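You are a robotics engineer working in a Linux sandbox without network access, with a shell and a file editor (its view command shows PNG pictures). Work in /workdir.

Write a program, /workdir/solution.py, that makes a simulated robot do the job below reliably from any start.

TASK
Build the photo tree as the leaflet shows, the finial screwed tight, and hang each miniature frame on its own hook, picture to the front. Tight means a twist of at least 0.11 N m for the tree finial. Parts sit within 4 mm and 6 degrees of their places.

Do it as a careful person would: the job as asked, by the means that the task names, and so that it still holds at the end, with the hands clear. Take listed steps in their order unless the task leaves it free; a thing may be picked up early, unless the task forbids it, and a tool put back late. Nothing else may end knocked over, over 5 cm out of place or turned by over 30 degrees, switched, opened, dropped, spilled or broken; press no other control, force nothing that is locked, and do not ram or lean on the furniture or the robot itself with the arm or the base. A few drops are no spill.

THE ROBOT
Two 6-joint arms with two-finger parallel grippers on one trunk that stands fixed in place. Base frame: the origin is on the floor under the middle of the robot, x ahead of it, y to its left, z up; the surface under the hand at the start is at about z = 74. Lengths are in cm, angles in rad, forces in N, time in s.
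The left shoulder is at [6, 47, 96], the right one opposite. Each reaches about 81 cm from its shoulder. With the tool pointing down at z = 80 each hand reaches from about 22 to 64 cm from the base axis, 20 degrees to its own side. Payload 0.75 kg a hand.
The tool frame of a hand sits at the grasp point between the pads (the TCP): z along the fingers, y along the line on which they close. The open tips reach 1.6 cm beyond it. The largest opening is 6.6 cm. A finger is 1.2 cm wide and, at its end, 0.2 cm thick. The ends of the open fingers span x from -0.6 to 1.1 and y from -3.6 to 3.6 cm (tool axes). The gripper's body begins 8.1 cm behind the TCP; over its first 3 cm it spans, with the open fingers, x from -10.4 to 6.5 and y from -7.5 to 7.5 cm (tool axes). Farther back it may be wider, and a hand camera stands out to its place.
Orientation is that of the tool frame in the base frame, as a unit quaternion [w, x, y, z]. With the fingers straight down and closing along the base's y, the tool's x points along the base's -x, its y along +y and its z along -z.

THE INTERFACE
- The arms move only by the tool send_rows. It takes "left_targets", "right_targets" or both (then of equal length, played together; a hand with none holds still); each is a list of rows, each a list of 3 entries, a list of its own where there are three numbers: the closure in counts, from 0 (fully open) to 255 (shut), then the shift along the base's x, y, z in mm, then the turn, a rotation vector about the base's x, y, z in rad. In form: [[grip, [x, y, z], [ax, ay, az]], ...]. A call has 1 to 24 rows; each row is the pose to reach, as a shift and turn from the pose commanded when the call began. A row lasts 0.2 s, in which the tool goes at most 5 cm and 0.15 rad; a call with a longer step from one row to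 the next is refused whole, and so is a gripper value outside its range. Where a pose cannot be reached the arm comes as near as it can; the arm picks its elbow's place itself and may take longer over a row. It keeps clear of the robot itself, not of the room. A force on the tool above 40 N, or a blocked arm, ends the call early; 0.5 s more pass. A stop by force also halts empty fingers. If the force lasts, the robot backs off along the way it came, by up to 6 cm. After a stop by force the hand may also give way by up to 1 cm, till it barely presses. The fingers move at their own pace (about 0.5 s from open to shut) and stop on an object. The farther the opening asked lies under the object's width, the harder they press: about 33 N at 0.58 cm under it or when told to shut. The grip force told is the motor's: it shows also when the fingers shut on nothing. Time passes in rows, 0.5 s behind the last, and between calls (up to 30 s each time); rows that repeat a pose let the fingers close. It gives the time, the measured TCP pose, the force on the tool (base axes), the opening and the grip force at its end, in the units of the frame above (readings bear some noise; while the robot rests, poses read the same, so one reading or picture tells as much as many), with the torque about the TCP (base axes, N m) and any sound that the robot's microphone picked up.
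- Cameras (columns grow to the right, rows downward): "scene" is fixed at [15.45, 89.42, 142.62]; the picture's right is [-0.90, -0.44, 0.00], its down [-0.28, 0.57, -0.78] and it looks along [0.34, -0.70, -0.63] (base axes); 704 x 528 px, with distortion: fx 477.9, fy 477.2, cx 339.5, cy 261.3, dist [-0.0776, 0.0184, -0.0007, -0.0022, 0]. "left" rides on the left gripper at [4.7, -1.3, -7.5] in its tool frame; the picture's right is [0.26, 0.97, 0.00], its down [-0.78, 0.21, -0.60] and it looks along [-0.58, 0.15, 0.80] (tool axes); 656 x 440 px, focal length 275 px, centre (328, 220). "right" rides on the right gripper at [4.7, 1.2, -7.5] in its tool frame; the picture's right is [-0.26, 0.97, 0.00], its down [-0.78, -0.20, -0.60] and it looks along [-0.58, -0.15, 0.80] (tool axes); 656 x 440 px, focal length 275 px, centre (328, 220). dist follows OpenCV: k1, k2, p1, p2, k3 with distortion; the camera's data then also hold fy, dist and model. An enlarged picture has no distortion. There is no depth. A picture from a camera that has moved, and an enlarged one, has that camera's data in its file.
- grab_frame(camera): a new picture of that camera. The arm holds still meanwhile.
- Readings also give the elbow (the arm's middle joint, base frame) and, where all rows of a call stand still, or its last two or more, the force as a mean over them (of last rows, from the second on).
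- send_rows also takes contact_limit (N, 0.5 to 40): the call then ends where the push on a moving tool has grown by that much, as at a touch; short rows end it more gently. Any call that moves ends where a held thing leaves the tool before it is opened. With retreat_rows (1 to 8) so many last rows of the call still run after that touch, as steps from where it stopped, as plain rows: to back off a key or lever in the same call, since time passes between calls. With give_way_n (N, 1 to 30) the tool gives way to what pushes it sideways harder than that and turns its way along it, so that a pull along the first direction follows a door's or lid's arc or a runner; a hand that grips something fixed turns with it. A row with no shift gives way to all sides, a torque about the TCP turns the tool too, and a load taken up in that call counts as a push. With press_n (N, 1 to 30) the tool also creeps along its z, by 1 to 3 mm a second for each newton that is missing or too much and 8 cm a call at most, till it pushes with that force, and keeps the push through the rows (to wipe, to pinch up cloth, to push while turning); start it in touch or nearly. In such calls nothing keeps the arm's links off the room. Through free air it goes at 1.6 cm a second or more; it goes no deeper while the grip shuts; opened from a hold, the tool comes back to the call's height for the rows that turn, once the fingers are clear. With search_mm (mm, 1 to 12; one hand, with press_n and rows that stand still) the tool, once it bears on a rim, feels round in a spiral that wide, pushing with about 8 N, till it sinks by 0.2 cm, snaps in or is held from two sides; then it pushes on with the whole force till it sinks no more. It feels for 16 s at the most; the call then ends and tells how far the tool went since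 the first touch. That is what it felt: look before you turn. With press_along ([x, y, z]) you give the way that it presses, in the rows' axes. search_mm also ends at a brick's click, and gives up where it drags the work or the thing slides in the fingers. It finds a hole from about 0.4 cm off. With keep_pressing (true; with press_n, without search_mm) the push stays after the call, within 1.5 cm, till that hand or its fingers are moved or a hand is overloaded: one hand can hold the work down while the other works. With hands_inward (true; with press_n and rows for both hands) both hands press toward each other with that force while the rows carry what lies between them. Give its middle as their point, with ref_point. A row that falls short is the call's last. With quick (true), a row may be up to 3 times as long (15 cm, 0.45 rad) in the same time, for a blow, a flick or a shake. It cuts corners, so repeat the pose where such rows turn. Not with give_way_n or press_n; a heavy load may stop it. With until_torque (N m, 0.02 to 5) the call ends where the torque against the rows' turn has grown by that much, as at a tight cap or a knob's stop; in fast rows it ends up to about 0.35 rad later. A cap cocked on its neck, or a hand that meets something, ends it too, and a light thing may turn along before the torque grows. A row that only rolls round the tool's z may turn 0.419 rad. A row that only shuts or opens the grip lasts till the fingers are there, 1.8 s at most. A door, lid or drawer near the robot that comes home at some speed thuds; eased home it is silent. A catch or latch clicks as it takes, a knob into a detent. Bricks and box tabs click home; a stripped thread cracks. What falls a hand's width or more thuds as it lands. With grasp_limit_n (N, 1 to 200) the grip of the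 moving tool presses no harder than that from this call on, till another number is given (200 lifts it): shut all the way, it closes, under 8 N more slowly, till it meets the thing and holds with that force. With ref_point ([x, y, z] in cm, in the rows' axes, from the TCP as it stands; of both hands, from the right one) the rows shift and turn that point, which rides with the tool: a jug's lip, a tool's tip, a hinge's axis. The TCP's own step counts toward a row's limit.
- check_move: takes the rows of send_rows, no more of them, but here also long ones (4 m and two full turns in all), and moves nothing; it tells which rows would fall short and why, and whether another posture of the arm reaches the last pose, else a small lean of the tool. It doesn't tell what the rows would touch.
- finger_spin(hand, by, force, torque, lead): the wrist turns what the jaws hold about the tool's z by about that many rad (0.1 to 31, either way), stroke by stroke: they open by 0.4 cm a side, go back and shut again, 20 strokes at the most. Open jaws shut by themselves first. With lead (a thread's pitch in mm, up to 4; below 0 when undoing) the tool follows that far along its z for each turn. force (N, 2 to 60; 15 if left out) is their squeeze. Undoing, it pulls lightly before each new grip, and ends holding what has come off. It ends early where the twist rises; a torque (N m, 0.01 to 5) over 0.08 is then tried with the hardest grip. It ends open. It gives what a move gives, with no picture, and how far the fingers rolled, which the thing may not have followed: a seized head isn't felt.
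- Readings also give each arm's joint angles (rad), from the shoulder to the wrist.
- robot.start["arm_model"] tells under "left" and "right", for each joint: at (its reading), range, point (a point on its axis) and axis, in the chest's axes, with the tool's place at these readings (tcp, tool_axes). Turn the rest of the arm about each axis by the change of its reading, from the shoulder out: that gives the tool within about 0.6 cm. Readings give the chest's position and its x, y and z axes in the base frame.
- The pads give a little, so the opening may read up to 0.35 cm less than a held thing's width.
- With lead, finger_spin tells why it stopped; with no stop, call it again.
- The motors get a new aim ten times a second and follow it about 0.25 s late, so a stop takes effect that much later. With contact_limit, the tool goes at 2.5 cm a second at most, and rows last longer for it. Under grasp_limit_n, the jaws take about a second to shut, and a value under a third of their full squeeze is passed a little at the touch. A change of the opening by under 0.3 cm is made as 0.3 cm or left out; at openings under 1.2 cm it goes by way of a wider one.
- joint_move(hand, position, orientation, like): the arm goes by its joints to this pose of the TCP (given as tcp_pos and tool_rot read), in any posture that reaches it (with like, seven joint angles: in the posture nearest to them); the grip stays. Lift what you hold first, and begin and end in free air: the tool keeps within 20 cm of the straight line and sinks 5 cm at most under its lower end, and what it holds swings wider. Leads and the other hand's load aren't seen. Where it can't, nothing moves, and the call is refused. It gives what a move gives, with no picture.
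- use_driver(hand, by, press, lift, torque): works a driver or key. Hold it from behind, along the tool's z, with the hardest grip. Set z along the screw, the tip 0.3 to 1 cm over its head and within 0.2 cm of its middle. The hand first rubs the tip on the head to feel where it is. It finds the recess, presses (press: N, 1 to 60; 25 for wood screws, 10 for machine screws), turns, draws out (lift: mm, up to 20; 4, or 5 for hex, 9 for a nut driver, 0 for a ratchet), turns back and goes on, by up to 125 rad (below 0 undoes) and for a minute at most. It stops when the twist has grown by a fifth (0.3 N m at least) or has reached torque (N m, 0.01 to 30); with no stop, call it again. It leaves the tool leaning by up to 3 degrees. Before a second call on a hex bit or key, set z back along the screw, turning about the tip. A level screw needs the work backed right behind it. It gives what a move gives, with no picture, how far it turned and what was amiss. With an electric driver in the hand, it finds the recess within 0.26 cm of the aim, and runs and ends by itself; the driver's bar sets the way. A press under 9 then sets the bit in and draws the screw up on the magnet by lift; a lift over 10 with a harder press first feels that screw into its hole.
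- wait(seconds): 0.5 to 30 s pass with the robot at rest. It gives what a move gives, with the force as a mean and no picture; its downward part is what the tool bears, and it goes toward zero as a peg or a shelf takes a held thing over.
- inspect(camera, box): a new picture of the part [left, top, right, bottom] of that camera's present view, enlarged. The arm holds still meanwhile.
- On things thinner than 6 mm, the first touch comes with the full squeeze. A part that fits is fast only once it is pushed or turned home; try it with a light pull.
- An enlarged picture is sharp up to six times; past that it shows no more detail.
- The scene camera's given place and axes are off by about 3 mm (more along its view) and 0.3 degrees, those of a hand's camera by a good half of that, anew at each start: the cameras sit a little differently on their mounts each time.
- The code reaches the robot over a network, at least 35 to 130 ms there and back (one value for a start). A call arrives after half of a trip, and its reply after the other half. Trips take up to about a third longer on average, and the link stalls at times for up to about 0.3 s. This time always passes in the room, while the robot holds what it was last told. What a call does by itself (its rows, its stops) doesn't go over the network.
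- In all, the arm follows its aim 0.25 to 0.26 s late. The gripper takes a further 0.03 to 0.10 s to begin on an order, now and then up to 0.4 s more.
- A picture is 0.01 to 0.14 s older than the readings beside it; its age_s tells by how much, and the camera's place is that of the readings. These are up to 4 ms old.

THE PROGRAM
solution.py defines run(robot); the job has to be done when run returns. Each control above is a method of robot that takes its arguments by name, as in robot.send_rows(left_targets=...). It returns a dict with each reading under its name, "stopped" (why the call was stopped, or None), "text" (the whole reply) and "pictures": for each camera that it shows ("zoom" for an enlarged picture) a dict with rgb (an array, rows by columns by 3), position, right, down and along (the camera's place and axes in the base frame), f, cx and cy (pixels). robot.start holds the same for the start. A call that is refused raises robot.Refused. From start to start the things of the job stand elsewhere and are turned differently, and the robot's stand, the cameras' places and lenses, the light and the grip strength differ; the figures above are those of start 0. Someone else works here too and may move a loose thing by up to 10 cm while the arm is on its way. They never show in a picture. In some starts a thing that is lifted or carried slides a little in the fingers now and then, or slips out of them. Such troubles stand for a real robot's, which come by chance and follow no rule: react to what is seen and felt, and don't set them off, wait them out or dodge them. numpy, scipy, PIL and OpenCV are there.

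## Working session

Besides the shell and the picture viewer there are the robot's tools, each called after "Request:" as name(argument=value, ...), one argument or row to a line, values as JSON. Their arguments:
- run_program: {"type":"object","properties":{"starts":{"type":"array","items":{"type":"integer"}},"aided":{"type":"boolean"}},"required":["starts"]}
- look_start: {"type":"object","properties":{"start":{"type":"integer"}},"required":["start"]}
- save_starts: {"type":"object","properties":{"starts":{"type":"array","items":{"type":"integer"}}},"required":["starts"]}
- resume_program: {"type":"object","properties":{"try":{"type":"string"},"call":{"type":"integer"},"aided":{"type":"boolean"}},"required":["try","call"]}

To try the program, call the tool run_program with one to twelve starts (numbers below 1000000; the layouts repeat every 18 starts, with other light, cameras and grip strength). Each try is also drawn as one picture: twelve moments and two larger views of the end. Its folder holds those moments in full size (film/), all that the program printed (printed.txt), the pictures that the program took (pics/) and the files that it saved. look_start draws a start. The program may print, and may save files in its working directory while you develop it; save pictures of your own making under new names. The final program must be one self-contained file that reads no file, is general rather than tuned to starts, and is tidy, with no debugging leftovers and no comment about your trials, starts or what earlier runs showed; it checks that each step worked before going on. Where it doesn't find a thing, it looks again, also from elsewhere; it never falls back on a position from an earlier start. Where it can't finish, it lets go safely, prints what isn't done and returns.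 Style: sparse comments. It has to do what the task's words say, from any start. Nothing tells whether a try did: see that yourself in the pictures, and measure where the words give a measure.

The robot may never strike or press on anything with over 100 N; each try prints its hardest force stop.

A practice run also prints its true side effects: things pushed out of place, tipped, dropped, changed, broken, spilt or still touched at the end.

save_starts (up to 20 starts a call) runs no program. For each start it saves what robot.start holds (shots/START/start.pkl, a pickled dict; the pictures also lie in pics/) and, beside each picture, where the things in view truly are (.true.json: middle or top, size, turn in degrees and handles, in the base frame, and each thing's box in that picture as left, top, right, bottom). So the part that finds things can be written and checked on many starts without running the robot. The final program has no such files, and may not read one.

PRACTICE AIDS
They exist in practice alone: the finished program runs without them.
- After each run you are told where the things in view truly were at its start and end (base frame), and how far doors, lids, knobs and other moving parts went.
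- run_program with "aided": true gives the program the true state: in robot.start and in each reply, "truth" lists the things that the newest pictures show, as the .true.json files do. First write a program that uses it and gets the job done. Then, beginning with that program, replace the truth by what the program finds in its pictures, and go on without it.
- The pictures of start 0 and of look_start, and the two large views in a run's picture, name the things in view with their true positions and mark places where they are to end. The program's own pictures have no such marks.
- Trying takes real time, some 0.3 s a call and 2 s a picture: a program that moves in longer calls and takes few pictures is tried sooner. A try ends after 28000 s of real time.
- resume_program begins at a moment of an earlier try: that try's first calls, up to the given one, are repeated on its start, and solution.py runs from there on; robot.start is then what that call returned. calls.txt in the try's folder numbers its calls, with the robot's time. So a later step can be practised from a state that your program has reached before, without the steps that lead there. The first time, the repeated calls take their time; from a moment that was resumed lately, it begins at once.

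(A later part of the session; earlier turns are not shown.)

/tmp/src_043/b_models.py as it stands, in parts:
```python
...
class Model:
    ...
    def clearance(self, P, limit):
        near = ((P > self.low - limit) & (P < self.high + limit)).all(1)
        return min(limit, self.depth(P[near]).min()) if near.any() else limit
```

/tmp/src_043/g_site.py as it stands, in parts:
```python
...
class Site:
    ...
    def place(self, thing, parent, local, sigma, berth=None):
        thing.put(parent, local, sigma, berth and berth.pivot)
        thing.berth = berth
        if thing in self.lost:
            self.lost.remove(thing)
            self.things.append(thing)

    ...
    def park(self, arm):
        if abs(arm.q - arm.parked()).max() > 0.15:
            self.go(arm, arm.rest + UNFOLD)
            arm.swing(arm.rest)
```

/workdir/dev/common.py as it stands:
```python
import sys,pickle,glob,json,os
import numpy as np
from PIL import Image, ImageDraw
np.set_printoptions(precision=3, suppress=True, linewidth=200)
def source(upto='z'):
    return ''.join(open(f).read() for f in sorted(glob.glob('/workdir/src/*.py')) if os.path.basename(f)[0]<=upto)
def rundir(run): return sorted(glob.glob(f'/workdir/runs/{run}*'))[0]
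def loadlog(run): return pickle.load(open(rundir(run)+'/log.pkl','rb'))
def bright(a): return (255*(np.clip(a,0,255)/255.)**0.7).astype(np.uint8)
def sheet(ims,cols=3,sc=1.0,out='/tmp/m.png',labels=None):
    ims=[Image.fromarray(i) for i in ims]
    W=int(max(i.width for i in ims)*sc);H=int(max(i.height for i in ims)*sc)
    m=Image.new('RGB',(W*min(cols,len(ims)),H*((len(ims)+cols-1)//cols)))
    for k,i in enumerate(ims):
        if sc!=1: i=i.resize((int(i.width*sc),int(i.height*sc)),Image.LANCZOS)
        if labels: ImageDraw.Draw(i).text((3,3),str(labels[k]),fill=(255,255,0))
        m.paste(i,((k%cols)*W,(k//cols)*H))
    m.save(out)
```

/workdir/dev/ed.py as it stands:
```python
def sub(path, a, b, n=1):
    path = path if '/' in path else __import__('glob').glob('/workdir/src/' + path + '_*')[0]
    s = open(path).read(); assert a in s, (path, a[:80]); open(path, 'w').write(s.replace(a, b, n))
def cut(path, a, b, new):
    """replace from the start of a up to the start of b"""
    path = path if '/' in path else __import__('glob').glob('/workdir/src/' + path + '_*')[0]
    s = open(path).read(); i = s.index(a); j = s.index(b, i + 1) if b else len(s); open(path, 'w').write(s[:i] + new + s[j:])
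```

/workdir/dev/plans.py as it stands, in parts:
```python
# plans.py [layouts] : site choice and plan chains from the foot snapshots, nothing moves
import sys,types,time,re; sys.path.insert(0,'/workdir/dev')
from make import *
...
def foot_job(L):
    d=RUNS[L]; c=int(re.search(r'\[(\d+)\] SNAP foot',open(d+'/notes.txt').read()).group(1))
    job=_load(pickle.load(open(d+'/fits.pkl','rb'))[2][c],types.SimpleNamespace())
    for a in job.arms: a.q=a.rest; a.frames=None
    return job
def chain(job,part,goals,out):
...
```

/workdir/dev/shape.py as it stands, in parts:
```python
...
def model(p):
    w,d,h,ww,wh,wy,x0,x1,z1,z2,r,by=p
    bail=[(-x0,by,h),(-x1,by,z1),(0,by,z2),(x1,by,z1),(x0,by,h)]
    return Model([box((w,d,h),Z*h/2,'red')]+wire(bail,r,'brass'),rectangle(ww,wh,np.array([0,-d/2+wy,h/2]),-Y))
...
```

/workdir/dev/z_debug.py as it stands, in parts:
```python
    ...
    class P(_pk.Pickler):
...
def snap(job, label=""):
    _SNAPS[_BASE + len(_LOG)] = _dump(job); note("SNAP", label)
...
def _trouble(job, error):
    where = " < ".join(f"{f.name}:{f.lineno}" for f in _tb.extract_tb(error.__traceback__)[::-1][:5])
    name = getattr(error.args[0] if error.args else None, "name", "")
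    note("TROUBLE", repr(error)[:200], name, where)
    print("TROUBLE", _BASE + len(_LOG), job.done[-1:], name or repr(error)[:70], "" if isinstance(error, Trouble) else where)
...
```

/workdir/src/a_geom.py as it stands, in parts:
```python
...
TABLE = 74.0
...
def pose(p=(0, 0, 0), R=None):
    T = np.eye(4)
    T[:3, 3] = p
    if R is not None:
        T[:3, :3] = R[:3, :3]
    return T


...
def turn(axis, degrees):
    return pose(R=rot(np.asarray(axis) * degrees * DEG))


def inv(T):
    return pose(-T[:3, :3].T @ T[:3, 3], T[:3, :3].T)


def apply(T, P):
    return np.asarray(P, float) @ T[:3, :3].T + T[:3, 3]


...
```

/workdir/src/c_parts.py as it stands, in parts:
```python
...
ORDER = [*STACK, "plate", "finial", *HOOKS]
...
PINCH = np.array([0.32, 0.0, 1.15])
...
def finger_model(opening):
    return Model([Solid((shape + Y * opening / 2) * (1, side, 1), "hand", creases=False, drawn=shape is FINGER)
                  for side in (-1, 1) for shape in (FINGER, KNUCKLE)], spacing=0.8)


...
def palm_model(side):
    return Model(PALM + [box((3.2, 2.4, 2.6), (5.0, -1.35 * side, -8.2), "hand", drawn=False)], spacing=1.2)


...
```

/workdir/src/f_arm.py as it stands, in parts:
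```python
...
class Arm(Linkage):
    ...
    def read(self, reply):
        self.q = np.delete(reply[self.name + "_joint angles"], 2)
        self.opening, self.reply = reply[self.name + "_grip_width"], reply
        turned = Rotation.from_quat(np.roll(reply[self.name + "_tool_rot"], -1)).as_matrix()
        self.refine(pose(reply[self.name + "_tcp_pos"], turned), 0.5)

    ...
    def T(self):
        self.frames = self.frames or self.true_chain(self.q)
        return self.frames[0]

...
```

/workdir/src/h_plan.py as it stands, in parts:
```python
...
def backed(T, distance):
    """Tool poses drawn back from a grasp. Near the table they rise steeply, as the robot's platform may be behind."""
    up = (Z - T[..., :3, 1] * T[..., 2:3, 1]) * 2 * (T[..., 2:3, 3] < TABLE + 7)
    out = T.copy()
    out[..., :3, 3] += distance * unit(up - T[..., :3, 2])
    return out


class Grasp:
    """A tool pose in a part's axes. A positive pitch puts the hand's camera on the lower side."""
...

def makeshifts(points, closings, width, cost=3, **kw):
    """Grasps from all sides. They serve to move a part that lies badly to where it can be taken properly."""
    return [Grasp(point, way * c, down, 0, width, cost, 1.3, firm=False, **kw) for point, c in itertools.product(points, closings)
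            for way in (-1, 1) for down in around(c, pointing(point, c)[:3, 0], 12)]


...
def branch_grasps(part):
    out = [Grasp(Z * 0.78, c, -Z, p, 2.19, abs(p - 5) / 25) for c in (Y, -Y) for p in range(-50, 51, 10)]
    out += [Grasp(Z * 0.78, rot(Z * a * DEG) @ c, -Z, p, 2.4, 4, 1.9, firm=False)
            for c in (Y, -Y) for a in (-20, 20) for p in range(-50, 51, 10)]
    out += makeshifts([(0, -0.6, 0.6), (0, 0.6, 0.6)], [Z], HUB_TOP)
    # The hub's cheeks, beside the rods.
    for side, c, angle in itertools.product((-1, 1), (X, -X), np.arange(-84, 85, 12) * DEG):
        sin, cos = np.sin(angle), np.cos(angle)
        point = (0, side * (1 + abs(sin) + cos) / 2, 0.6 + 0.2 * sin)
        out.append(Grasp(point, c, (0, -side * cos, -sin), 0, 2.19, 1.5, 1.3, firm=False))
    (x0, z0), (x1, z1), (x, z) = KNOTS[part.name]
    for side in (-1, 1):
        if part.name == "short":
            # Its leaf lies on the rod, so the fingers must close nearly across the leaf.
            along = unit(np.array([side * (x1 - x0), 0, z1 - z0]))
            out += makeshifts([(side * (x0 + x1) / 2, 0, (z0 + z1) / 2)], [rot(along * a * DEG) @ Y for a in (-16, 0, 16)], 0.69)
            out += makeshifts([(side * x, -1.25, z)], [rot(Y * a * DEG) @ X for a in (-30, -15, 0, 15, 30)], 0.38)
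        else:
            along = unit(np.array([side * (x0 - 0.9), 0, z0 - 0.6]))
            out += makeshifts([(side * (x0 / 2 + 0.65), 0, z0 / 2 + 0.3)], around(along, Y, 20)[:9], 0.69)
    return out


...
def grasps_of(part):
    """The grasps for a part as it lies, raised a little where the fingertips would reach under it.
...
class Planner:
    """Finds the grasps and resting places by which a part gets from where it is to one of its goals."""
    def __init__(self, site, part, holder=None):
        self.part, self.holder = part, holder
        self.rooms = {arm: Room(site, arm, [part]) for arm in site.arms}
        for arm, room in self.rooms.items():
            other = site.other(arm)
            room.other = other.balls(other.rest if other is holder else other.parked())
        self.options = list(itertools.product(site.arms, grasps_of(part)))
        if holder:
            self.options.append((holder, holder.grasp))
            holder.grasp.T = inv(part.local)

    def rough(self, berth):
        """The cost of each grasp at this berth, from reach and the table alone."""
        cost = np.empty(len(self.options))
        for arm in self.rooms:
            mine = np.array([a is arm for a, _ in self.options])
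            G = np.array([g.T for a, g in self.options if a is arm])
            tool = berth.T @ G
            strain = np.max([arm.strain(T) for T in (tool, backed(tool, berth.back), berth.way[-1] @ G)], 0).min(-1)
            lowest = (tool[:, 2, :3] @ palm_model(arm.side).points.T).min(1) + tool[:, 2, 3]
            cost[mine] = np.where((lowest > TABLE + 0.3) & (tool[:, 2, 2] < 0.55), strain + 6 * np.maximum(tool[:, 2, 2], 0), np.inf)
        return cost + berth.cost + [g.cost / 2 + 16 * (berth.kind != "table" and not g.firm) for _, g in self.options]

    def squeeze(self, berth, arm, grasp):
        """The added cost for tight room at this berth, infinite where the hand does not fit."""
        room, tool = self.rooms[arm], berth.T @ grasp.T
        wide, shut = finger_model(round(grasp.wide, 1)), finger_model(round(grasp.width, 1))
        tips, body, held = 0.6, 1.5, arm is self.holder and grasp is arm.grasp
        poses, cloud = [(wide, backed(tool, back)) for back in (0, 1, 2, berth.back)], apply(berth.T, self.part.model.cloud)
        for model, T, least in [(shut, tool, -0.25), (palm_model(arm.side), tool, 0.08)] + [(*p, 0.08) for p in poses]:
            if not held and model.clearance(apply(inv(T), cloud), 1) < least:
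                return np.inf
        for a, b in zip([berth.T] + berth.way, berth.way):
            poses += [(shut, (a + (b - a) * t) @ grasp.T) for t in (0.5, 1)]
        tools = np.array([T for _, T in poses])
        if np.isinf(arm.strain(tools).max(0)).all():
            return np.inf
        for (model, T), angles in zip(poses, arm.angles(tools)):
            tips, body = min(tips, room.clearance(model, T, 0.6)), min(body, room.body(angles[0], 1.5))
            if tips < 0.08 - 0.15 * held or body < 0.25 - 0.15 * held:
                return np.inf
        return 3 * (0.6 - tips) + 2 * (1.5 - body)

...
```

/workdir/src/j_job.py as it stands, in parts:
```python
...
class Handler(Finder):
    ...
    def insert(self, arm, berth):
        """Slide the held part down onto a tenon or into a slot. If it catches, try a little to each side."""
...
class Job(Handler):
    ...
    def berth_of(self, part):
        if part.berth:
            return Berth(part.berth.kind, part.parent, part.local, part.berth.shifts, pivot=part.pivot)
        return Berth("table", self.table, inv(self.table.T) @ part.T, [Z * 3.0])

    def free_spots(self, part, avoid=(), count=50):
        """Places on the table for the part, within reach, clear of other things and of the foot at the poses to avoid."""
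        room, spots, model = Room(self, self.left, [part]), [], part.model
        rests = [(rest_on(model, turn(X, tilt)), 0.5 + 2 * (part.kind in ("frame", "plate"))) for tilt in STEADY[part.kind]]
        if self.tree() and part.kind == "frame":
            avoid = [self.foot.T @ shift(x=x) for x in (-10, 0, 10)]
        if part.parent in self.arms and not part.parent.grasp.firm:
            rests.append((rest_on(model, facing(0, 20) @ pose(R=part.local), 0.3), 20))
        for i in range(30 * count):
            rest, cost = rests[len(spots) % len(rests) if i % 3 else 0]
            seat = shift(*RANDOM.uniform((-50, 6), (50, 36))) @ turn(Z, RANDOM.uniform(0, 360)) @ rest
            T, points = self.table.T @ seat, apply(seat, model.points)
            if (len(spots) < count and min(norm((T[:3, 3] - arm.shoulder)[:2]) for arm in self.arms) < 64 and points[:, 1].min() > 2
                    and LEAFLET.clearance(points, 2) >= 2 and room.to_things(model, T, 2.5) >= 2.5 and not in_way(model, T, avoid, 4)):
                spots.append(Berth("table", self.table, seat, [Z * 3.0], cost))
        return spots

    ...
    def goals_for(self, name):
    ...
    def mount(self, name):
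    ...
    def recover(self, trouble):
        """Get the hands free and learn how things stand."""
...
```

```bash
cd /workdir; python3 - <<'E'
import sys; sys.path.insert(0,'/workdir/dev')
from ed import *
sub('h','''            lowest = (tool[:, 2, :3] @ palm_model(arm.side).points.T).min(1) + tool[:, 2, 3]
            cost[mine] = np.where((lowest > TABLE + 0.3) & (tool[:, 2, 2] < 0.55), strain''','''            up, wide = tool[:, 2, :3], np.array([g.wide for a, g in self.options if a is arm])
            lowest = np.minimum((up @ palm_model(arm.side).points.T).min(1) - 0.4,
                                (up @ finger_model(0.0).points.T).min(1) - abs(up[:, 1]) * wide / 2) + tool[:, 2, 3]
            cost[mine] = np.where((lowest > TABLE - 0.1) & (up[:, 2] < 0.55), strain''')
cut('h','        poses, cloud = [(wide, backed','        for a, b in zip([berth.T]','''        poses, cloud = [(wide, backed(tool, back)) for back in (0, 1, 2, berth.back)], apply(berth.T, self.part.model.cloud)
        if not held and any(wide.clearance(apply(inv(T), cloud), 1) < 0.08 for _, T in poses):
            return np.inf
''')
sub('h','''        self.options = list(itertools.product(site.arms, grasps_of(part)))
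''','''        self.options = list(itertools.product(site.arms, filter(self.fits, grasps_of(part))))
''')
sub('h','''    def rough(self, berth):''','''    def fits(self, grasp):
        cloud = apply(inv(grasp.T), self.part.model.cloud)
        shapes = ((finger_model(round(grasp.wide, 1)), 0.08), (finger_model(round(grasp.width, 1)), -0.25), (palm_model(1), 0.08))
        return all(model.clearance(cloud, 1) >= least for model, least in shapes)

    def rough(self, berth):''')
E
cat > /tmp/s13.py <<'E'
import sys; sys.path.insert(0,'/workdir/dev'); L=int(sys.argv[1]); n=sys.argv[2]; sys.argv=sys.argv[:1]
exec(open('/workdir/dev/plans.py').read())
job=foot_job(L); job.foot.local=pose((37,7.7,TABLE))@turn(Z,-70)
for e in ORDER[:ORDER.index(n)]:
    g=job.goals_for(e)[0]; job.place(job.parts[e],g.owner,g.seat,np.zeros(6),g)
part=job.parts[n]; t=time.time(); P=Planner(job,part); print(len(P.options),time.time()-t, np.round(part.T,2))
start=job.berth_of(part); c=P.rough(start)
for i in np.flatnonzero(np.isfinite(c)):
    s=P.squeeze(start,*P.options[i]); a,g=P.options[i]
    if np.isfinite(s): print(a.name,g.width,np.round(apply(g.T,PINCH),1),'dir',np.round(g.T[:3,2],2),'cam',np.round(g.T[:3,0],2),'%.1f %.1f'%(c[i],s))
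sv=(part.parent,part.local,part.berth)
for k in range(5):
    out=[]; t=time.time(); part.parent,part.local,part.berth=sv; chain(job,part,job.goals_for(n),out); print(out,round(time.time()-t))
E
(python3 /tmp/s13.py 13 short > /tmp/p1.txt 2>&1 & python3 /tmp/s13.py 17 short > /tmp/p2.txt 2>&1; wait); cat /tmp/p1.txt; tail -30 /tmp/p2.txt
```

```text
1374 0.3951551914215088 [[ 0.17 -0.48  0.86 66.7 ]
 [ 0.99  0.08 -0.15 21.63]
 [ 0.    0.87  0.49 74.97]
 [ 0.    0.    0.    1.  ]]
left 1.2 [ 0.  -0.1  0.9] dir [ 0. -1.  0.] cam [-1.  0.  0.] 3.7 1.1
left 1.2 [ 0.  -0.   0.9] dir [ 0.21 -0.98  0.  ] cam [-0.98 -0.21  0.  ] 4.9 1.1
left 1.2 [ 0.  -0.1  0.9] dir [-0.21 -0.98  0.  ] cam [-0.98  0.21  0.  ] 3.6 1.1
left 1.2 [ 0.  -0.1  0.9] dir [ 0. -1.  0.] cam [1. 0. 0.] 3.7 1.1
left 1.2 [ 0.  -0.1  0.9] dir [ 0.21 -0.98  0.  ] cam [0.98 0.21 0.  ] 5.1 1.1
left 1.2 [ 0.  -0.1  0.9] dir [-0.21 -0.98  0.  ] cam [ 0.98 -0.21  0.  ] 3.6 1.1
left 1.2 [0.  0.6 0.6] dir [ 0. -1.  0.] cam [-1.  0.  0.] 2.3 0.0
left 1.2 [0.  0.6 0.6] dir [ 0.21 -0.98  0.  ] cam [-0.98 -0.21  0.  ] 3.1 0.0
left 1.2 [0.  0.6 0.6] dir [-0.59 -0.81  0.  ] cam [-0.81  0.59  0.  ] 3.1 0.8
left 1.2 [0.  0.6 0.6] dir [-0.41 -0.91  0.  ] cam [-0.91  0.41  0.  ] 2.4 0.0
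left 1.2 [0.  0.6 0.6] dir [-0.21 -0.98  0.  ] cam [-0.98  0.21  0.  ] 2.2 0.0
left 1.2 [0.  0.6 0.6] dir [ 0. -1.  0.] cam [1. 0. 0.] 2.3 0.0
left 1.2 [0.  0.6 0.6] dir [ 0.21 -0.98  0.  ] cam [0.98 0.21 0.  ] 3.2 0.0
left 1.2 [0.  0.6 0.6] dir [-0.59 -0.81  0.  ] cam [ 0.81 -0.59  0.  ] 3.1 0.1
left 1.2 [0.  0.6 0.6] dir [-0.41 -0.91  0.  ] cam [ 0.91 -0.41  0.  ] 2.4 0.0
left 1.2 [0.  0.6 0.6] dir [-0.21 -0.98  0.  ] cam [ 0.98 -0.21  0.  ] 2.2 0.0
left 2.19 [0.  1.2 0.5] dir [ 0.   -0.91  0.41] cam [ 0.   -0.41 -0.91] 1.9 0.1
left 2.19 [0.  1.1 0.6] dir [ 0.   -0.98  0.21] cam [ 0.   -0.21 -0.98] 1.3 0.0
left 2.19 [0.  1.  0.6] dir [ 0. -1.  0.] cam [ 0.  0. -1.] 1.4 0.0
left 2.19 [0.  1.1 0.6] dir [ 0.   -0.98  0.21] cam [0.   0.21 0.98] 1.5 0.0
left 2.19 [0.  1.  0.6] dir [ 0. -1.  0.] cam [0. 0. 1.] 1.7 0.0
['short:L~2.2-t61-R~0.7-t0-R 23.6'] 12
['short:NONE'] 5
['short:L~1.2-t61-R~0.4-t0-R 29.3'] 13
['short:L~2.2-t61-R~2.2-t0-R 24.5'] 8
['short:L~1.2-t61-R~2.2-t0-R 25.2'] 13
left 0.38 [ 5.  -1.2  2.6] dir [0.13 0.87 0.48] cam [-0.22  0.5  -0.84] 1.7 0.0
left 0.38 [ 5.  -1.2  2.6] dir [0.17 0.74 0.65] cam [-0.19  0.67 -0.72] 1.7 0.0
left 0.38 [ 5.  -1.2  2.6] dir [0.21 0.59 0.78] cam [-0.15  0.81 -0.57] 1.8 0.0
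left 0.38 [ 5.  -1.2  2.6] dir [0.24 0.41 0.88] cam [-0.11  0.91 -0.39] 1.8 0.0
left 0.38 [ 5.  -1.2  2.6] dir [0.25 0.21 0.94] cam [-0.05  0.98 -0.2 ] 1.9 1.9
left 0.38 [ 5.  -1.3  2.6] dir [-0.08  0.95 -0.3 ] cam [0.25 0.31 0.92] 1.8 1.6
left 0.38 [ 5.  -1.2  2.6] dir [-0.03  0.99 -0.1 ] cam [0.26 0.1  0.96] 1.8 0.0
left 0.38 [ 5.  -1.3  2.6] dir [0.03 0.99 0.1 ] cam [ 0.26 -0.1   0.96] 1.7 0.0
left 0.38 [ 5.  -1.2  2.6] dir [0.08 0.95 0.3 ] cam [ 0.25 -0.31  0.92] 1.7 0.0
left 0.38 [ 5.  -1.2  2.6] dir [0.13 0.87 0.48] cam [ 0.22 -0.5   0.84] 1.7 0.0
left 0.38 [ 5.  -1.2  2.6] dir [0.17 0.74 0.65] cam [ 0.19 -0.67  0.72] 1.7 0.0
left 0.38 [ 5.  -1.2  2.6] dir [0.21 0.59 0.78] cam [ 0.15 -0.81  0.57] 1.7 0.0
left 0.38 [ 5.  -1.2  2.6] dir [0.24 0.41 0.88] cam [ 0.11 -0.91  0.39] 1.7 1.3
left 0.38 [ 5.  -1.3  2.6] dir [0.05 0.99 0.09] cam [-0.5   0.1  -0.86] 1.7 0.0
left 0.38 [ 5.  -1.3  2.6] dir [0.15 0.95 0.27] cam [-0.48  0.31 -0.82] 1.7 0.0
left 0.38 [ 5.  -1.2  2.6] dir [0.25 0.87 0.43] cam [-0.43  0.5  -0.75] 1.7 0.0
left 0.38 [ 5.  -1.2  2.6] dir [0.33 0.74 0.58] cam [-0.37  0.67 -0.64] 1.7 0.0
left 0.38 [ 5.  -1.3  2.6] dir [0.4  0.59 0.7 ] cam [-0.29  0.81 -0.51] 1.8 0.0
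left 0.38 [ 5.  -1.2  2.6] dir [0.46 0.41 0.79] cam [-0.2   0.91 -0.35] 1.9 0.0
left 0.38 [ 5.  -1.3  2.6] dir [-0.05  0.99 -0.09] cam [0.5  0.1  0.86] 1.7 0.0
left 0.38 [ 5.  -1.3  2.6] dir [0.05 0.99 0.09] cam [ 0.5  -0.1   0.86] 1.7 0.0
left 0.38 [ 5.  -1.2  2.6] dir [0.15 0.95 0.27] cam [ 0.48 -0.31  0.82] 1.6 0.0
left 0.38 [ 5.  -1.2  2.6] dir [0.25 0.87 0.43] cam [ 0.43 -0.5   0.75] 1.6 0.0
left 0.38 [ 5.  -1.2  2.6] dir [0.33 0.74 0.58] cam [ 0.37 -0.67  0.64] 1.6 0.0
left 0.38 [ 5.  -1.2  2.6] dir [0.4  0.59 0.7 ] cam [ 0.29 -0.81  0.51] 1.6 0.0
['short:L~2.2 18.0'] 3
['short:L~2.2 18.0'] 3
['short:L~2.2 18.0'] 3
['short:L~2.2 18.0'] 3
['short:L~2.2 18.0'] 3
```

```bash
cd /workdir; python3 - <<'E'
import sys; sys.path.insert(0,'/workdir/dev')
from ed import *
sub('j','def free_spots(self, part, avoid=(), count=50):','def free_spots(self, part, avoid=(), count=80):')
E
grep -E "SNAP (long|short|plate)$" runs/043_start53/notes.txt runs/043_start49/notes.txt | head -12
cat > /tmp/x1.py <<'E'

def _script(job):
    _VERBOSE = False
    ORDER0 = list(ORDER)
    trouble = None
    for k in range(4):
        try:
            if trouble: job.recover(trouble)
            trouble = None
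            for name in ORDER0[:ORDER0.index(_UPTO) + 1]:
                if name not in job.done:
                    snap(job, name); job.mount(name); job.done.append(name)
            break
        except Trouble as error:
            trouble = error; _trouble(job, error); snap(job, "trouble")
    for a in job.arms: job.park(a)
E
(cat /tmp/x1.py; echo '_UPTO="plate"') > dev/x_upto_plate.py; (cat /tmp/x1.py; echo '_UPTO="short"') > dev/x_upto_short.py
```

```text
runs/043_start53/notes.txt:[146] SNAP long
runs/043_start53/notes.txt:[338] SNAP short
runs/043_start53/notes.txt:[380] SNAP short
runs/043_start53/notes.txt:[417] SNAP short
runs/043_start53/notes.txt:[455] SNAP short
runs/043_start53/notes.txt:[493] SNAP plate
runs/043_start53/notes.txt:[574] SNAP plate
runs/043_start53/notes.txt:[596] SNAP plate
runs/043_start53/notes.txt:[599] SNAP plate
runs/043_start53/notes.txt:[602] SNAP plate
runs/043_start53/notes.txt:[605] SNAP plate
runs/043_start53/notes.txt:[608] SNAP plate
```

```bash
cd /workdir; python3 dev/make.py 043_start53:338 dev/x_upto_plate.py; tail -3 solution.py | cut -c1-100
```

```text
            trouble = error; _trouble(job, error); snap(job, "trouble")
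    for a in job.arms: job.park(a)
_UPTO="plate"
```

Request:
resume_program(
  try="043_start53",
  call=338,
)

```text
start 53: the program ran to its end; ended at 602 s after 88 calls; force stops 0; side effects: none; picture: runs/044_start53/film.png
truly, at the start (base frame, cm): plain trunk piece middle [51.1, 26.0, 79.1], turned -95.0 degrees; long branch middle [31.0, 48.8, 76.3], turned -91.0 degrees; plain trunk piece middle [44.2, 26.7, 79.1], turned -95.0 degrees; middle branch middle [47.4, 48.5, 76.3], turned 116.0 degrees; threaded trunk piece middle [37.2, 27.4, 78.8], turned -95.0 degrees; short branch middle [49.9, 28.7, 76.2], turned 167.0 degrees; title plate middle [31.5, -27.0, 76.0], turned -90.0 degrees; red miniature frame middle [40.0, -27.0, 78.6], turned -90.0 degrees; blue miniature frame middle [48.5, -18.7, 78.6], turned -90.0 degrees; green miniature frame middle [39.9, -35.3, 78.6], turned -90.0 degrees; yellow miniature frame middle [48.5, -27.0, 78.6], turned -90.0 degrees; white miniature frame middle [48.4, -35.3, 78.6], turned -90.0 degrees; purple miniature frame middle [40.0, -18.7, 78.6], turned -90.0 degrees; tree finial middle [30.4, 26.6, 76.1], turned -48.0 degrees; tree foot middle [45.0, 7.0, 75.8], turned -90.0 degrees; miniature board middle [39.0, -27.0, 74.8], turned -90.0 degrees
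truly, at the end (base frame, cm): plain trunk piece middle [36.5, 5.8, 80.5], turned -79.0 degrees; long branch middle [35.6, 5.6, 84.0], turned -79.0 degrees; plain trunk piece middle [36.5, 5.8, 88.0], turned -80.0 degrees; middle branch middle [35.6, 5.6, 91.5], turned -80.0 degrees; threaded trunk piece middle [36.5, 5.7, 95.2], turned -80.0 degrees; short branch middle [35.7, 5.6, 99.0], turned -79.0 degrees; title plate middle [32.3, 5.0, 76.6], turned -79.0 degrees; red miniature frame middle [40.0, -27.0, 78.6], turned -90.0 degrees; blue miniature frame middle [48.6, -18.7, 78.6], turned -90.0 degrees; green miniature frame middle [40.0, -35.3, 78.6], turned -90.0 degrees; yellow miniature frame middle [48.5, -27.0, 78.6], turned -90.0 degrees; white miniature frame middle [48.5, -35.3, 78.6], turned -90.0 degrees; purple miniature frame middle [40.1, -18.7, 78.6], turned -90.0 degrees; tree finial middle [30.4, 26.6, 76.1], turned -48.0 degrees; branch board middle [41.6, 36.5, 75.4], turned -95.0 degrees; miniature board middle [39.0, -27.0, 74.8], turned -90.0 degrees
calls 88 wall 149 cpu 14
```

```bash
cd /workdir; cut -c1-170 runs/044_start53/notes.txt; grep -E "SNAP" runs/043_start49/notes.txt | head -14
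```

```text
[338] SNAP short
[338] plan short left goal [-1.    0.    0.    0.    0.98 -0.21] 18.0
[342] confirm short 0.63 [-0.3  0.   0. ]
[345] confirm short 0.67 [ 0.   0.  -0.1]
[350] gripped short 2.1 2.19 [-1.   0.4 -0.6  0.   0.1  0.1]
[353] in hand short 0.79 [ 0.1 -1.3  0.7  0.3 -0.6  0.1]
[353] SNAP short in hand
[353] plan short left goal [-1.   -0.01  0.   -0.01  0.98 -0.22] 17.1
[358] measure 0.84 0.63 [-1.8 -0.7 44.3  0.3 -0.2  0.7] slid [ 0.2 -0.  -0.4  0.1 -0.1  0.1] doubt 0.029
[361] measure 0.87 0.76 [ 0.5 -1.  27.1 -0.2 -0.3  0.5] slid [ 0.  -0.  -0.1 -0.   0.1  0. ] doubt 0.025
[362] ready [ 0.2 -0.3 22.9 -0.   0.2 -0.3]
[363]   down [-0.4  0.4 21.3  0.1 -0.1 -0.3] [-0.8, 0.7, 3.9]
[364]   down [-0.3  0.3 17.5  0.1  0.1 -0.2] [-0.2, 4.7, 2.7]
[365]   down [-0.9 -0.2 11.9  0.   0.1  0.3] [-1.6, 12.4, 1.0]
[366]   down [-0.4  0.2  7.1 -0.1 -0.   0. ] [-0.5, -0.9, 4.6]
[367]   down [-0.2  0.5  2.7  0.1  0.3 -0.1] [-0.3, -2.2, 4.5]
[368]   down [ 0.5  0.4  0.3  0.3 -0.  -0.3] [0.8, -3.5, 5.6]
[369]   down [ 0.7  0.5  0.4  0.4 -0.4 -0.3] [-0.2, 2.4, 7.1]
[372] measure 0.77 0.78 [-0.  -0.1  0.5  1.1 -0.7  0.2] slid [ 0.   0.   0.  -0.  -0.4 -0.2] doubt 0.030
[377] left short 0.71 [ 0.1 -0.2  0.4  0.8 -0.   0.2]
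[377] SNAP plate
[377] plan plate right goal [-1.    0.    0.    0.    0.67 -0.74] 3.1
[385] confirm plate 0.87 [-0.2 -0.2  0.3]
[388] confirm plate 0.83 [-0.   0.2 -0. ]
[391] gripped plate 5.88 6.0 [-0.3  0.2 -0.8 -0.2 -0.3 -0. ]
[394] in hand plate 0.83 [ 0.3  0.5 -0.6 -0.4 -1.4 -0. ]
[394] SNAP plate in hand
[394] plan plate right goal [-1.    0.01 -0.01  0.01  0.66 -0.76] 2.2
[397] measure 0.78 0.68 [ 4.1  0.5 23.7 -0.2 -0.8 -0.5] slid [-0.2  0.   0.4  0.  -0.2  0. ] doubt 0.044
[399] measure 0.80 0.64 [-3.2 -0.4 14.8  0.5  6.   0.2] slid [ 0.   0.  -0.3 -0.1 -0.4 -0. ] doubt 0.063
[403] ready [-0.2  0.8  6.9  0.   0.  -0.1]
[404]   down [ 0.5 -0.1  3.  -0.  -0.1 -0.3] [0.7, -1.5, 3.4]
[405]   down [ 2.2 -0.2 -2.  -0.1 -0.5 -0.3] [-2.6, -4.0, 5.1]
[406]   down [ 0.6  0.5 -2.2 -0.   0.1 -0.2] [-8.4, -16.5, 11.0]
[407] measure 0.85 0.64 [-0.9  1.4  3.6  1.9  6.  -0.1] slid [-0.7  0.   0.6 -0.1 -1.9 -0. ] doubt 0.075
[409] measure 0.85 0.64 [-0.8  1.3  3.5  2.   6.1 -0. ] slid [ 0.1 -0.  -0.2 -0.  -0.1 -0. ] doubt 0.071
[411] measure 0.86 0.64 [-0.8  1.2  3.5  1.9  6.   0.1] slid [ 0.   0.  -0.  -0.   0.1 -0. ] doubt 0.070
[413] measure 0.86 0.63 [0.2 1.3 3.1 2.  5.5 0. ] slid [-0.1 -0.   0.1  0.  -0.1  0. ] doubt 0.071
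[414]   down [ 2.6  1.8 -2.6  0.5  0.1 -0.2] [-4.2, -1.9, -1.8]
[415]   down [-0.2  1.3  0.4 -0.2  0.   0.3] [-3.3, -16.2, 4.6]
[416]   down [-0.3  1.3  0.5  0.2 -0.2  0.2] [-0.3, -7.6, 6.6]
[417] measure 0.86 0.68 [-0.3  0.8  0.5 -0.5 -0.3  0.3] slid [ 0.  -0.   0.1  0.   0.7 -0.1] doubt 0.074
[421] left plate 0.90 [-0.4  0.2  0.1  1.6 -0.1 -0.2]
[75] SNAP foot
[102] SNAP lower trunk
[116] SNAP lower trunk in hand
[140] SNAP long
[155] SNAP long in hand
[181] SNAP upper trunk
[197] SNAP upper trunk in hand
[218] SNAP middle
[232] SNAP middle in hand
[258] SNAP threaded trunk
[272] SNAP threaded trunk in hand
[314] SNAP short
[323] SNAP trouble
[337] SNAP short
```

```bash
cd /workdir; python3 - <<'E'
import sys; sys.path.insert(0,'/workdir/dev')
from ed import *
sub('h','0, 2.19, 1.5, 1.3, firm=False))','0, 2.19, 4, 1.3))')
sub('h','def makeshifts(points, closings, width, cost=3, **kw):','def makeshifts(points, closings, width):')
sub('h','Grasp(point, way * c, down, 0, width, cost, 1.3, firm=False, **kw)','Grasp(point, way * c, down, 0, width, 4.5, 1.3, firm=False)')
E
python3 dev/make.py 043_start49:140 dev/x_upto_short.py
```

```text
(no output)
```

Request:
resume_program(
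  try="043_start49",
  call=140,
)

```text
start 49: the program ran to its end; ended at 732 s after 338 calls; force stops 0; side effects: none; picture: runs/045_start49/film.png
truly, at the start (base frame, cm): plain trunk piece middle [60.1, 19.2, 79.1], turned -95.0 degrees; long branch middle [50.0, 45.6, 75.0], turned -174.0 degrees; plain trunk piece middle [53.1, 19.8, 79.1], turned -95.0 degrees; middle branch middle [54.7, 32.4, 77.5], turned -5.0 degrees; threaded trunk piece middle [46.1, 20.4, 78.8], turned -95.0 degrees; short branch middle [68.3, 20.8, 75.0], turned 80.0 degrees; title plate middle [42.1, -40.6, 76.0], turned -93.0 degrees; red miniature frame middle [50.6, -41.0, 78.6], turned -93.0 degrees; blue miniature frame middle [59.5, -33.1, 78.6], turned -93.0 degrees; green miniature frame middle [50.2, -49.3, 78.6], turned -93.0 degrees; yellow miniature frame middle [59.1, -41.4, 78.6], turned -93.0 degrees; white miniature frame middle [58.7, -49.7, 78.6], turned -93.0 degrees; purple miniature frame middle [51.0, -32.7, 78.6], turned -93.0 degrees; tree finial middle [41.4, 21.2, 76.1], turned -152.0 degrees; miniature board middle [49.6, -41.0, 74.8], turned -93.0 degrees; tree foot middle [55.0, -8.0, 75.8], turned -90.0 degrees
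truly, at the end (base frame, cm): plain trunk piece middle [38.5, 7.4, 80.5], turned -71.0 degrees; long branch middle [37.7, 7.1, 84.0], turned -71.0 degrees; plain trunk piece middle [38.5, 7.3, 88.0], turned -71.0 degrees; middle branch middle [37.6, 7.0, 91.5], turned -71.0 degrees; threaded trunk piece middle [38.5, 7.3, 95.2], turned -72.0 degrees; short branch middle [37.6, 7.0, 99.0], turned -72.0 degrees; title plate middle [42.1, -40.6, 76.0], turned -93.0 degrees; red miniature frame middle [50.6, -41.0, 78.6], turned -93.0 degrees; blue miniature frame middle [59.5, -33.1, 78.6], turned -93.0 degrees; green miniature frame middle [50.2, -49.3, 78.6], turned -93.0 degrees; yellow miniature frame middle [59.1, -41.4, 78.6], turned -93.0 degrees; white miniature frame middle [58.7, -49.7, 78.6], turned -93.0 degrees; purple miniature frame middle [51.0, -32.7, 78.6], turned -93.0 degrees; tree finial middle [41.2, 21.2, 76.1], turned -152.0 degrees; branch board middle [50.3, 29.7, 75.4], turned -95.0 degrees; tree foot middle [38.5, 7.4, 75.8], turned -71.0 degrees
calls 338 wall 465 cpu 60
```

```bash
cd /workdir; grep -vE "  down|measure|ready|confirm" runs/045_start49/notes.txt | cut -c1-170
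```

```text
[140] SNAP long
[140] plan long left goal [ 1.    0.    0.    0.   -0.31 -0.95] 4.4
[152] gripped long 2.09 2.19 [ 1.3 -0.4 -0.3  0.1 -0.1 -0.2]
[156] in hand long 0.83 [ 0.3 -1.7 -1.3  0.4  0.   0.1]
[156] SNAP long in hand
[156] plan long left goal [ 1.    0.    0.01  0.01 -0.31 -0.95] 2.2
[177] WEAK [('long', array([0.82, 0.85, 0.33]))]
[185] left long 0.87 [-0.4 -0.5 -0.1  0.8 -0.4  0.6]
[185] SNAP upper trunk
[185] plan upper trunk left goal [ 0.    1.    0.    0.42 -0.   -0.91] 0.3
[196] gripped upper trunk 0.77 0.9 [ 0.9 -0.5 -0.1 -0.1 -0.2  0.2]
[200] in hand upper trunk 0.78 [-0.4  0.8 -0.6 -0.5 -0.5 -0.7]
[200] SNAP upper trunk in hand
[200] plan upper trunk left goal [ 0.01  1.   -0.    0.42 -0.01 -0.91] 0.1
[224] tree [-12.06   7.23] [  1.66  65.65 150.55] [0.75 0.81 0.86]
[244] left upper trunk 0.73 [-0.5 -0.4  0.1  0.9 -0.4 -0.8]
[244] SNAP middle
[244] plan middle left goal [ 0.  1.  0.  0.  0. -1.] 0.3
[255] gripped middle 2.14 2.19 [-0.2  0.   1.1 -0.1 -0.  -0.1]
[259] in hand middle 0.80 [ 0.2 -0.2  0.2  0.2 -0.2  0.3]
[259] SNAP middle in hand
[259] plan middle left goal [ 0.  1.  0. -0.  0. -1.] 0.1
[286] left middle 0.78 [-0.4 -0.3 -0.  -0.  -0.6  0.2]
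[286] SNAP threaded trunk
[286] plan threaded trunk left goal [ 0.    1.    0.    0.42 -0.   -0.91] 0.3
[296] gripped threaded trunk 0.77 0.9 [ 0.2  0.7  0.2 -0.2 -0.2  0.4]
[300] in hand threaded trunk 0.78 [ 0.4  0.8  0.2 -0.9  0.1 -0.4]
[300] SNAP threaded trunk in hand
[300] plan threaded trunk left goal [ 0.01  1.   -0.01  0.43 -0.01 -0.9 ] 0.1
[319] tree [-12.07   7.23] [  0.68   0.01 150.57] [0.56 0.79 0.84]
[322] WEAK [('upper trunk', array([0.19])), ('middle', array([0.44, 0.2 ]))]
[324] tree [-12.06   7.23] [  0.66   0.11 150.56] [0.8  0.84 0.86]
[340] tree [-12.06   7.23] [  0.71   0.32 150.56] [0.83 0.86 0.88]
[365] left threaded trunk 0.80 [-0.3 -0.1 -0.3  0.1  0.1 -1.6]
[365] SNAP short
[365] plan short left ('table', array([ 39.2, -10.3,  75. ])) [ 0.    0.    1.   -0.41 -0.91  0.  ] 31.3
[375] gripped short 1.13 1.2 [ 0.1  0.4  0.4  0.2 -0.1  0.3]
[379] in hand short 0.78 [-0.4  0.9 -1.1 -0.   0.1  0.3]
[379] SNAP short in hand
[379] plan short left ('table', array([ 38. , -10.5,  75. ])) [-0.    0.01  1.   -0.41 -0.91  0.  ] 26.6
[392] left short 0.73 [ 1.6 -0.3 -0.4  0.3 -0.2 -0.1]
[392] plan short right ('table', array([40.9, -8.9, 75. ])) [ 0.    0.    1.   -0.21 -0.98  0.  ] 18.3
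[409] gripped short 1.13 1.2 [ 0.3 -0.8 -0.3  0.1  0.  -0. ]
[413] in hand short 0.77 [ 1.6  0.8 -0.5 -1.9  0.6 -0. ]
[413] SNAP short in hand
[413] plan short right ('table', array([40.9, -8.9, 75. ])) [-0.01 -0.02  1.   -0.21 -0.98 -0.03] 16.1
[426] left short 0.73 [-0.8  1.5 -0.6  0.1  0.1 -1.1]
[426] plan short left goal [-1.    0.    0.    0.   -0.1  -0.99] 8.8
[443] gripped short 2.09 2.19 [ 0.6 -0.1 -1.  -0.  -0.  -0. ]
[447] in hand short 0.71 [-0.1  0.3  0.1 -0.2  0.5  0.4]
[447] SNAP short in hand
[447] plan short left goal [-1.  -0.  -0.   0.  -0.1 -1. ] 4.1
[476] left short 0.78 [ 0.   0.   0.4 -0.4 -0.2  0.2]
```

```bash
cd /workdir; awk -F'[][]' '($2>=156 && $2<=186) || ($2>=200 && $2<=244) || ($2>=300 && $2<=365)' runs/045_start49/notes.txt | cut -c1-150
```

```text
[156] in hand long 0.83 [ 0.3 -1.7 -1.3  0.4  0.   0.1]
[156] SNAP long in hand
[156] plan long left goal [ 1.    0.    0.01  0.01 -0.31 -0.95] 2.2
[161] measure 0.37 0.77 [-0.4 -2.2 47.7 -1.4  0.1  0.4] slid [-0.7  0.1  1.  -0.  -0.8 -0.1] doubt 0.020
[164] measure 0.37 0.75 [-0.3 -0.7 34.1 -0.3  0.1  0.2] slid [-0.1 -0.   0.2  0.1 -0.  -0. ] doubt 0.018
[166] ready [-0.2 -0.2 27.9 -0.1  0.  -0.1]
[167]   down [-0.3 -0.1 25.  -0.   0.1 -0.1] [4.5, -2.9, 3.9]
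[168]   down [-0.4  0.1 18.   0.   0.1 -0.1] [5.5, -5.6, 2.8]
[169]   down [-0.5 -0.7 15.2 -0.   0.2 -0.2] [-5.5, 5.3, 1.7]
[170]   down [ 0.2  0.6 11.5  0.2 -0.3 -0.1] [1.1, -2.6, 3.9]
[171]   down [-0.3 -0.2  7.2  0.1 -0.   0.1] [-4.0, 5.1, 1.6]
[172]   down [-0.6 -0.8  2.3 -0.2  0.2 -0.1] [-5.3, 5.2, 3.6]
[173]   down [-0.4 -0.4 -1.2 -0.2  0.1 -0.2] [-7.7, 5.8, 4.4]
[174]   down [ 1.1  0.5 -1.3  0.1 -0.2  0.2] [8.3, -6.3, 13.7]
[177] WEAK [('long', array([0.82, 0.85, 0.33]))]
[180] measure 0.50 0.84 [ 0.1  0.  -0.2  1.   0.1  1.1] slid [ 0.6 -0.4 -1.4  0.9  0.1 -0.7] doubt 0.016
[185] left long 0.87 [-0.4 -0.5 -0.1  0.8 -0.4  0.6]
[185] SNAP upper trunk
[185] plan upper trunk left goal [ 0.    1.    0.    0.42 -0.   -0.91] 0.3
[200] in hand upper trunk 0.78 [-0.4  0.8 -0.6 -0.5 -0.5 -0.7]
[200] SNAP upper trunk in hand
[200] plan upper trunk left goal [ 0.01  1.   -0.    0.42 -0.01 -0.91] 0.1
[204] measure 0.77 0.35 [ 1.4 -0.2 39.  -0.  -0.4 -0.3] slid [-0.1 -0.1 -0.1  0.1 -0.1 -0.1] doubt 0.020
[207] measure 0.72 0.54 [ 0.2 -0.3 21.6  0.1  0.  -0.1] slid [-0.1 -0.1  0.1  0.   0.3 -0. ] doubt 0.022
[215] ready [ 0.2 -0.6 18.8 -0.  -0.2  0. ]
[216]   down [ 1.7  1.4 16.4  0.2 -0.6  0.3] [2.4, -1.2, 8.2]
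[217]   down [ 1.6  1.2 16.3  0.4 -0.6 -0.4] [0.0, -1.1, 8.8]
[218]   down [ 1.7  1.1 16.3  0.2 -0.6  0.2] [0.1, 1.6, 11.7]
[221] measure 0.74 0.67 [ 1.9  0.4 16.1 -0.1 -0.6  0. ] slid [ 0.3 -0.1 -0.   0.1 -0.1 -0.1] doubt 0.023
[224] tree [-12.06   7.23] [  1.66  65.65 150.55] [0.75 0.81 0.86]
[228] measure 0.74 0.79 [ 0.6 -0.  20.4 -0.1 -0.1 -0.3] slid [-0.1 -0.1 -0.   0.   0.  -0.1] doubt 0.024
[230] ready [-0.4 -0.  17.8  0.1 -0.1 -0.4]
[231]   down [ 0.1  0.5 14.4  0.1 -0.1  0.3] [0.7, -0.3, 4.6]
[232]   down [ 0.9  1.1 11.7  0.2 -0.1  0.4] [2.3, -2.6, 5.7]
[233]   down [ 0.3 -1.1  6.8 -0.  -0.2 -0.2] [1.3, -1.1, 4.0]
[234]   down [ 0.2  1.6  2.8  0.  -0.1  0.6] [2.0, -2.0, 5.5]
[235]   down [ 1.2  1.   0.3  0.3 -0.1  0.2] [4.2, -1.0, 9.2]
[236]   down [ 2.9  0.7  0.2  0.1 -0.6 -0.5] [4.2, -4.4, 11.7]
[239] measure 0.71 0.88 [ 0.2 -0.4  0.1  0.4 -0.1  0. ] slid [ 1.6 -0.  -0.5 -0.   1.3 -0.1] doubt 0.023
[244] left upper trunk 0.73 [-0.5 -0.4  0.1  0.9 -0.4 -0.8]
[244] SNAP middle
[244] plan middle left goal [ 0.  1.  0.  0.  0. -1.] 0.3
[300] in hand threaded trunk 0.78 [ 0.4  0.8  0.2 -0.9  0.1 -0.4]
[300] SNAP threaded trunk in hand
[300] plan threaded trunk left goal [ 0.01  1.   -0.01  0.43 -0.01 -0.9 ] 0.1
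[304] measure 0.85 0.75 [ 0.6 -0.5 40.7  0.  -0.4 -0.3] slid [ 0.1 -0.1 -0.9 -0.  -0.3 -0.1] doubt 0.019
[307] measure 0.85 0.77 [-0.6  0.6 19.6  0.3 -0.   0.3] slid [-0.   0.   0.1 -0.2  0.2 -0.3] doubt 0.020
[310] ready [-0.4 -0.3 17.5 -0.1  0.1 -0. ]
[311]   down [ 1.8  1.4 16.   0.2 -0.4  0.2] [3.1, -2.9, 5.2]
[312]   down [ 2.4  1.2 15.5  0.3 -0.5 -0.1] [7.0, -7.1, 12.4]
[313]   down [ 2.7  0.  15.3  0.1 -0.7  0. ] [6.8, -7.8, 12.6]
[316] measure 0.81 0.75 [ 1.8  1.  15.6  0.   2.8  0.2] slid [ 2.6  0.3 -1.3 -0.3  2.4 -0.2] doubt 0.022
[319] tree [-12.07   7.23] [  0.68   0.01 150.57] [0.56 0.79 0.84]
[322] WEAK [('upper trunk', array([0.19])), ('middle', array([0.44, 0.2 ]))]
[324] tree [-12.06   7.23] [  0.66   0.11 150.56] [0.8  0.84 0.86]
[327] measure 0.85 0.81 [-8.   1.  20.8  0.6  0.1  0.1] slid [ 2.1  0.4 -1.1 -0.4  2.1 -0.1] doubt 0.065
[330] ready [-0.5 -0.1 16.4 -0.   0.3  0.1]
[331]   down [ 2.9  0.8 17.1  0.2 -0.5 -0. ] [1.1, -3.3, 5.9]
[332]   down [ 1.7  0.5 16.   0.  -0.7 -0.1] [9.0, -8.0, 0.0]
[333]   down [ 1.4  0.8 15.9  0.3 -0.5  0.1] [-1.4, 3.1, 3.7]
[334]   down [ 2.  -0.  15.8  0.3 -0.6 -0.2] [7.6, -6.5, 13.2]
[337] measure 0.81 0.82 [ 2.6  0.6 15.8  0.1  0.1 -0.7] slid [ 0.4  0.3 -0.5 -0.3  0.3  0.1] doubt 0.036
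[340] tree [-12.06   7.23] [  0.71   0.32 150.56] [0.83 0.86 0.88]
[344] measure 0.87 0.84 [ 0.1 -0.7 19.2 -0.2  0.2  0.3] slid [ 0.  -0.1 -0.1 -0.   0.1 -0.1] doubt 0.030
[351] ready [-0.3 -1.1 17.4 -0.3 -0.1  0.5]
[352]   down [ 0.2 -0.1 14.2  0.1 -0.  -0.2] [-1.2, 1.3, 3.7]
[353]   down [ 0.3 -2.  10.4 -0.1 -0.  -0.2] [3.0, -2.5, 5.1]
[354]   down [ 0.  -0.7  6.6 -0.1 -0.1 -0.3] [1.6, -1.8, 4.7]
[355]   down [-0.2 -0.4  2.4 -0.1  0.   0.2] [3.0, -2.9, 5.5]
[356]   down [ 1.9  0.5 -0.3  0.3 -0.6 -0. ] [6.5, -5.7, 10.6]
[357]   down [ 2.2  0.4 -0.4  0.3 -0.7  0.1] [6.5, -4.8, 11.4]
[360] measure 0.82 0.80 [ 0.2 -0.1 -0.2  0.1  0.2  0.3] slid [ 1.3 -0.  -0.6 -0.   1.3 -0.1] doubt 0.030
[365] left threaded trunk 0.80 [-0.3 -0.1 -0.3  0.1  0.1 -1.6]
[365] SNAP short
[365] plan short left ('table', array([ 39.2, -10.3,  75. ])) [ 0.    0.    1.   -0.41 -0.91  0.  ] 31.3
```

```bash
cd /workdir; python3 dev/make.py
```

```text
(no output)
```

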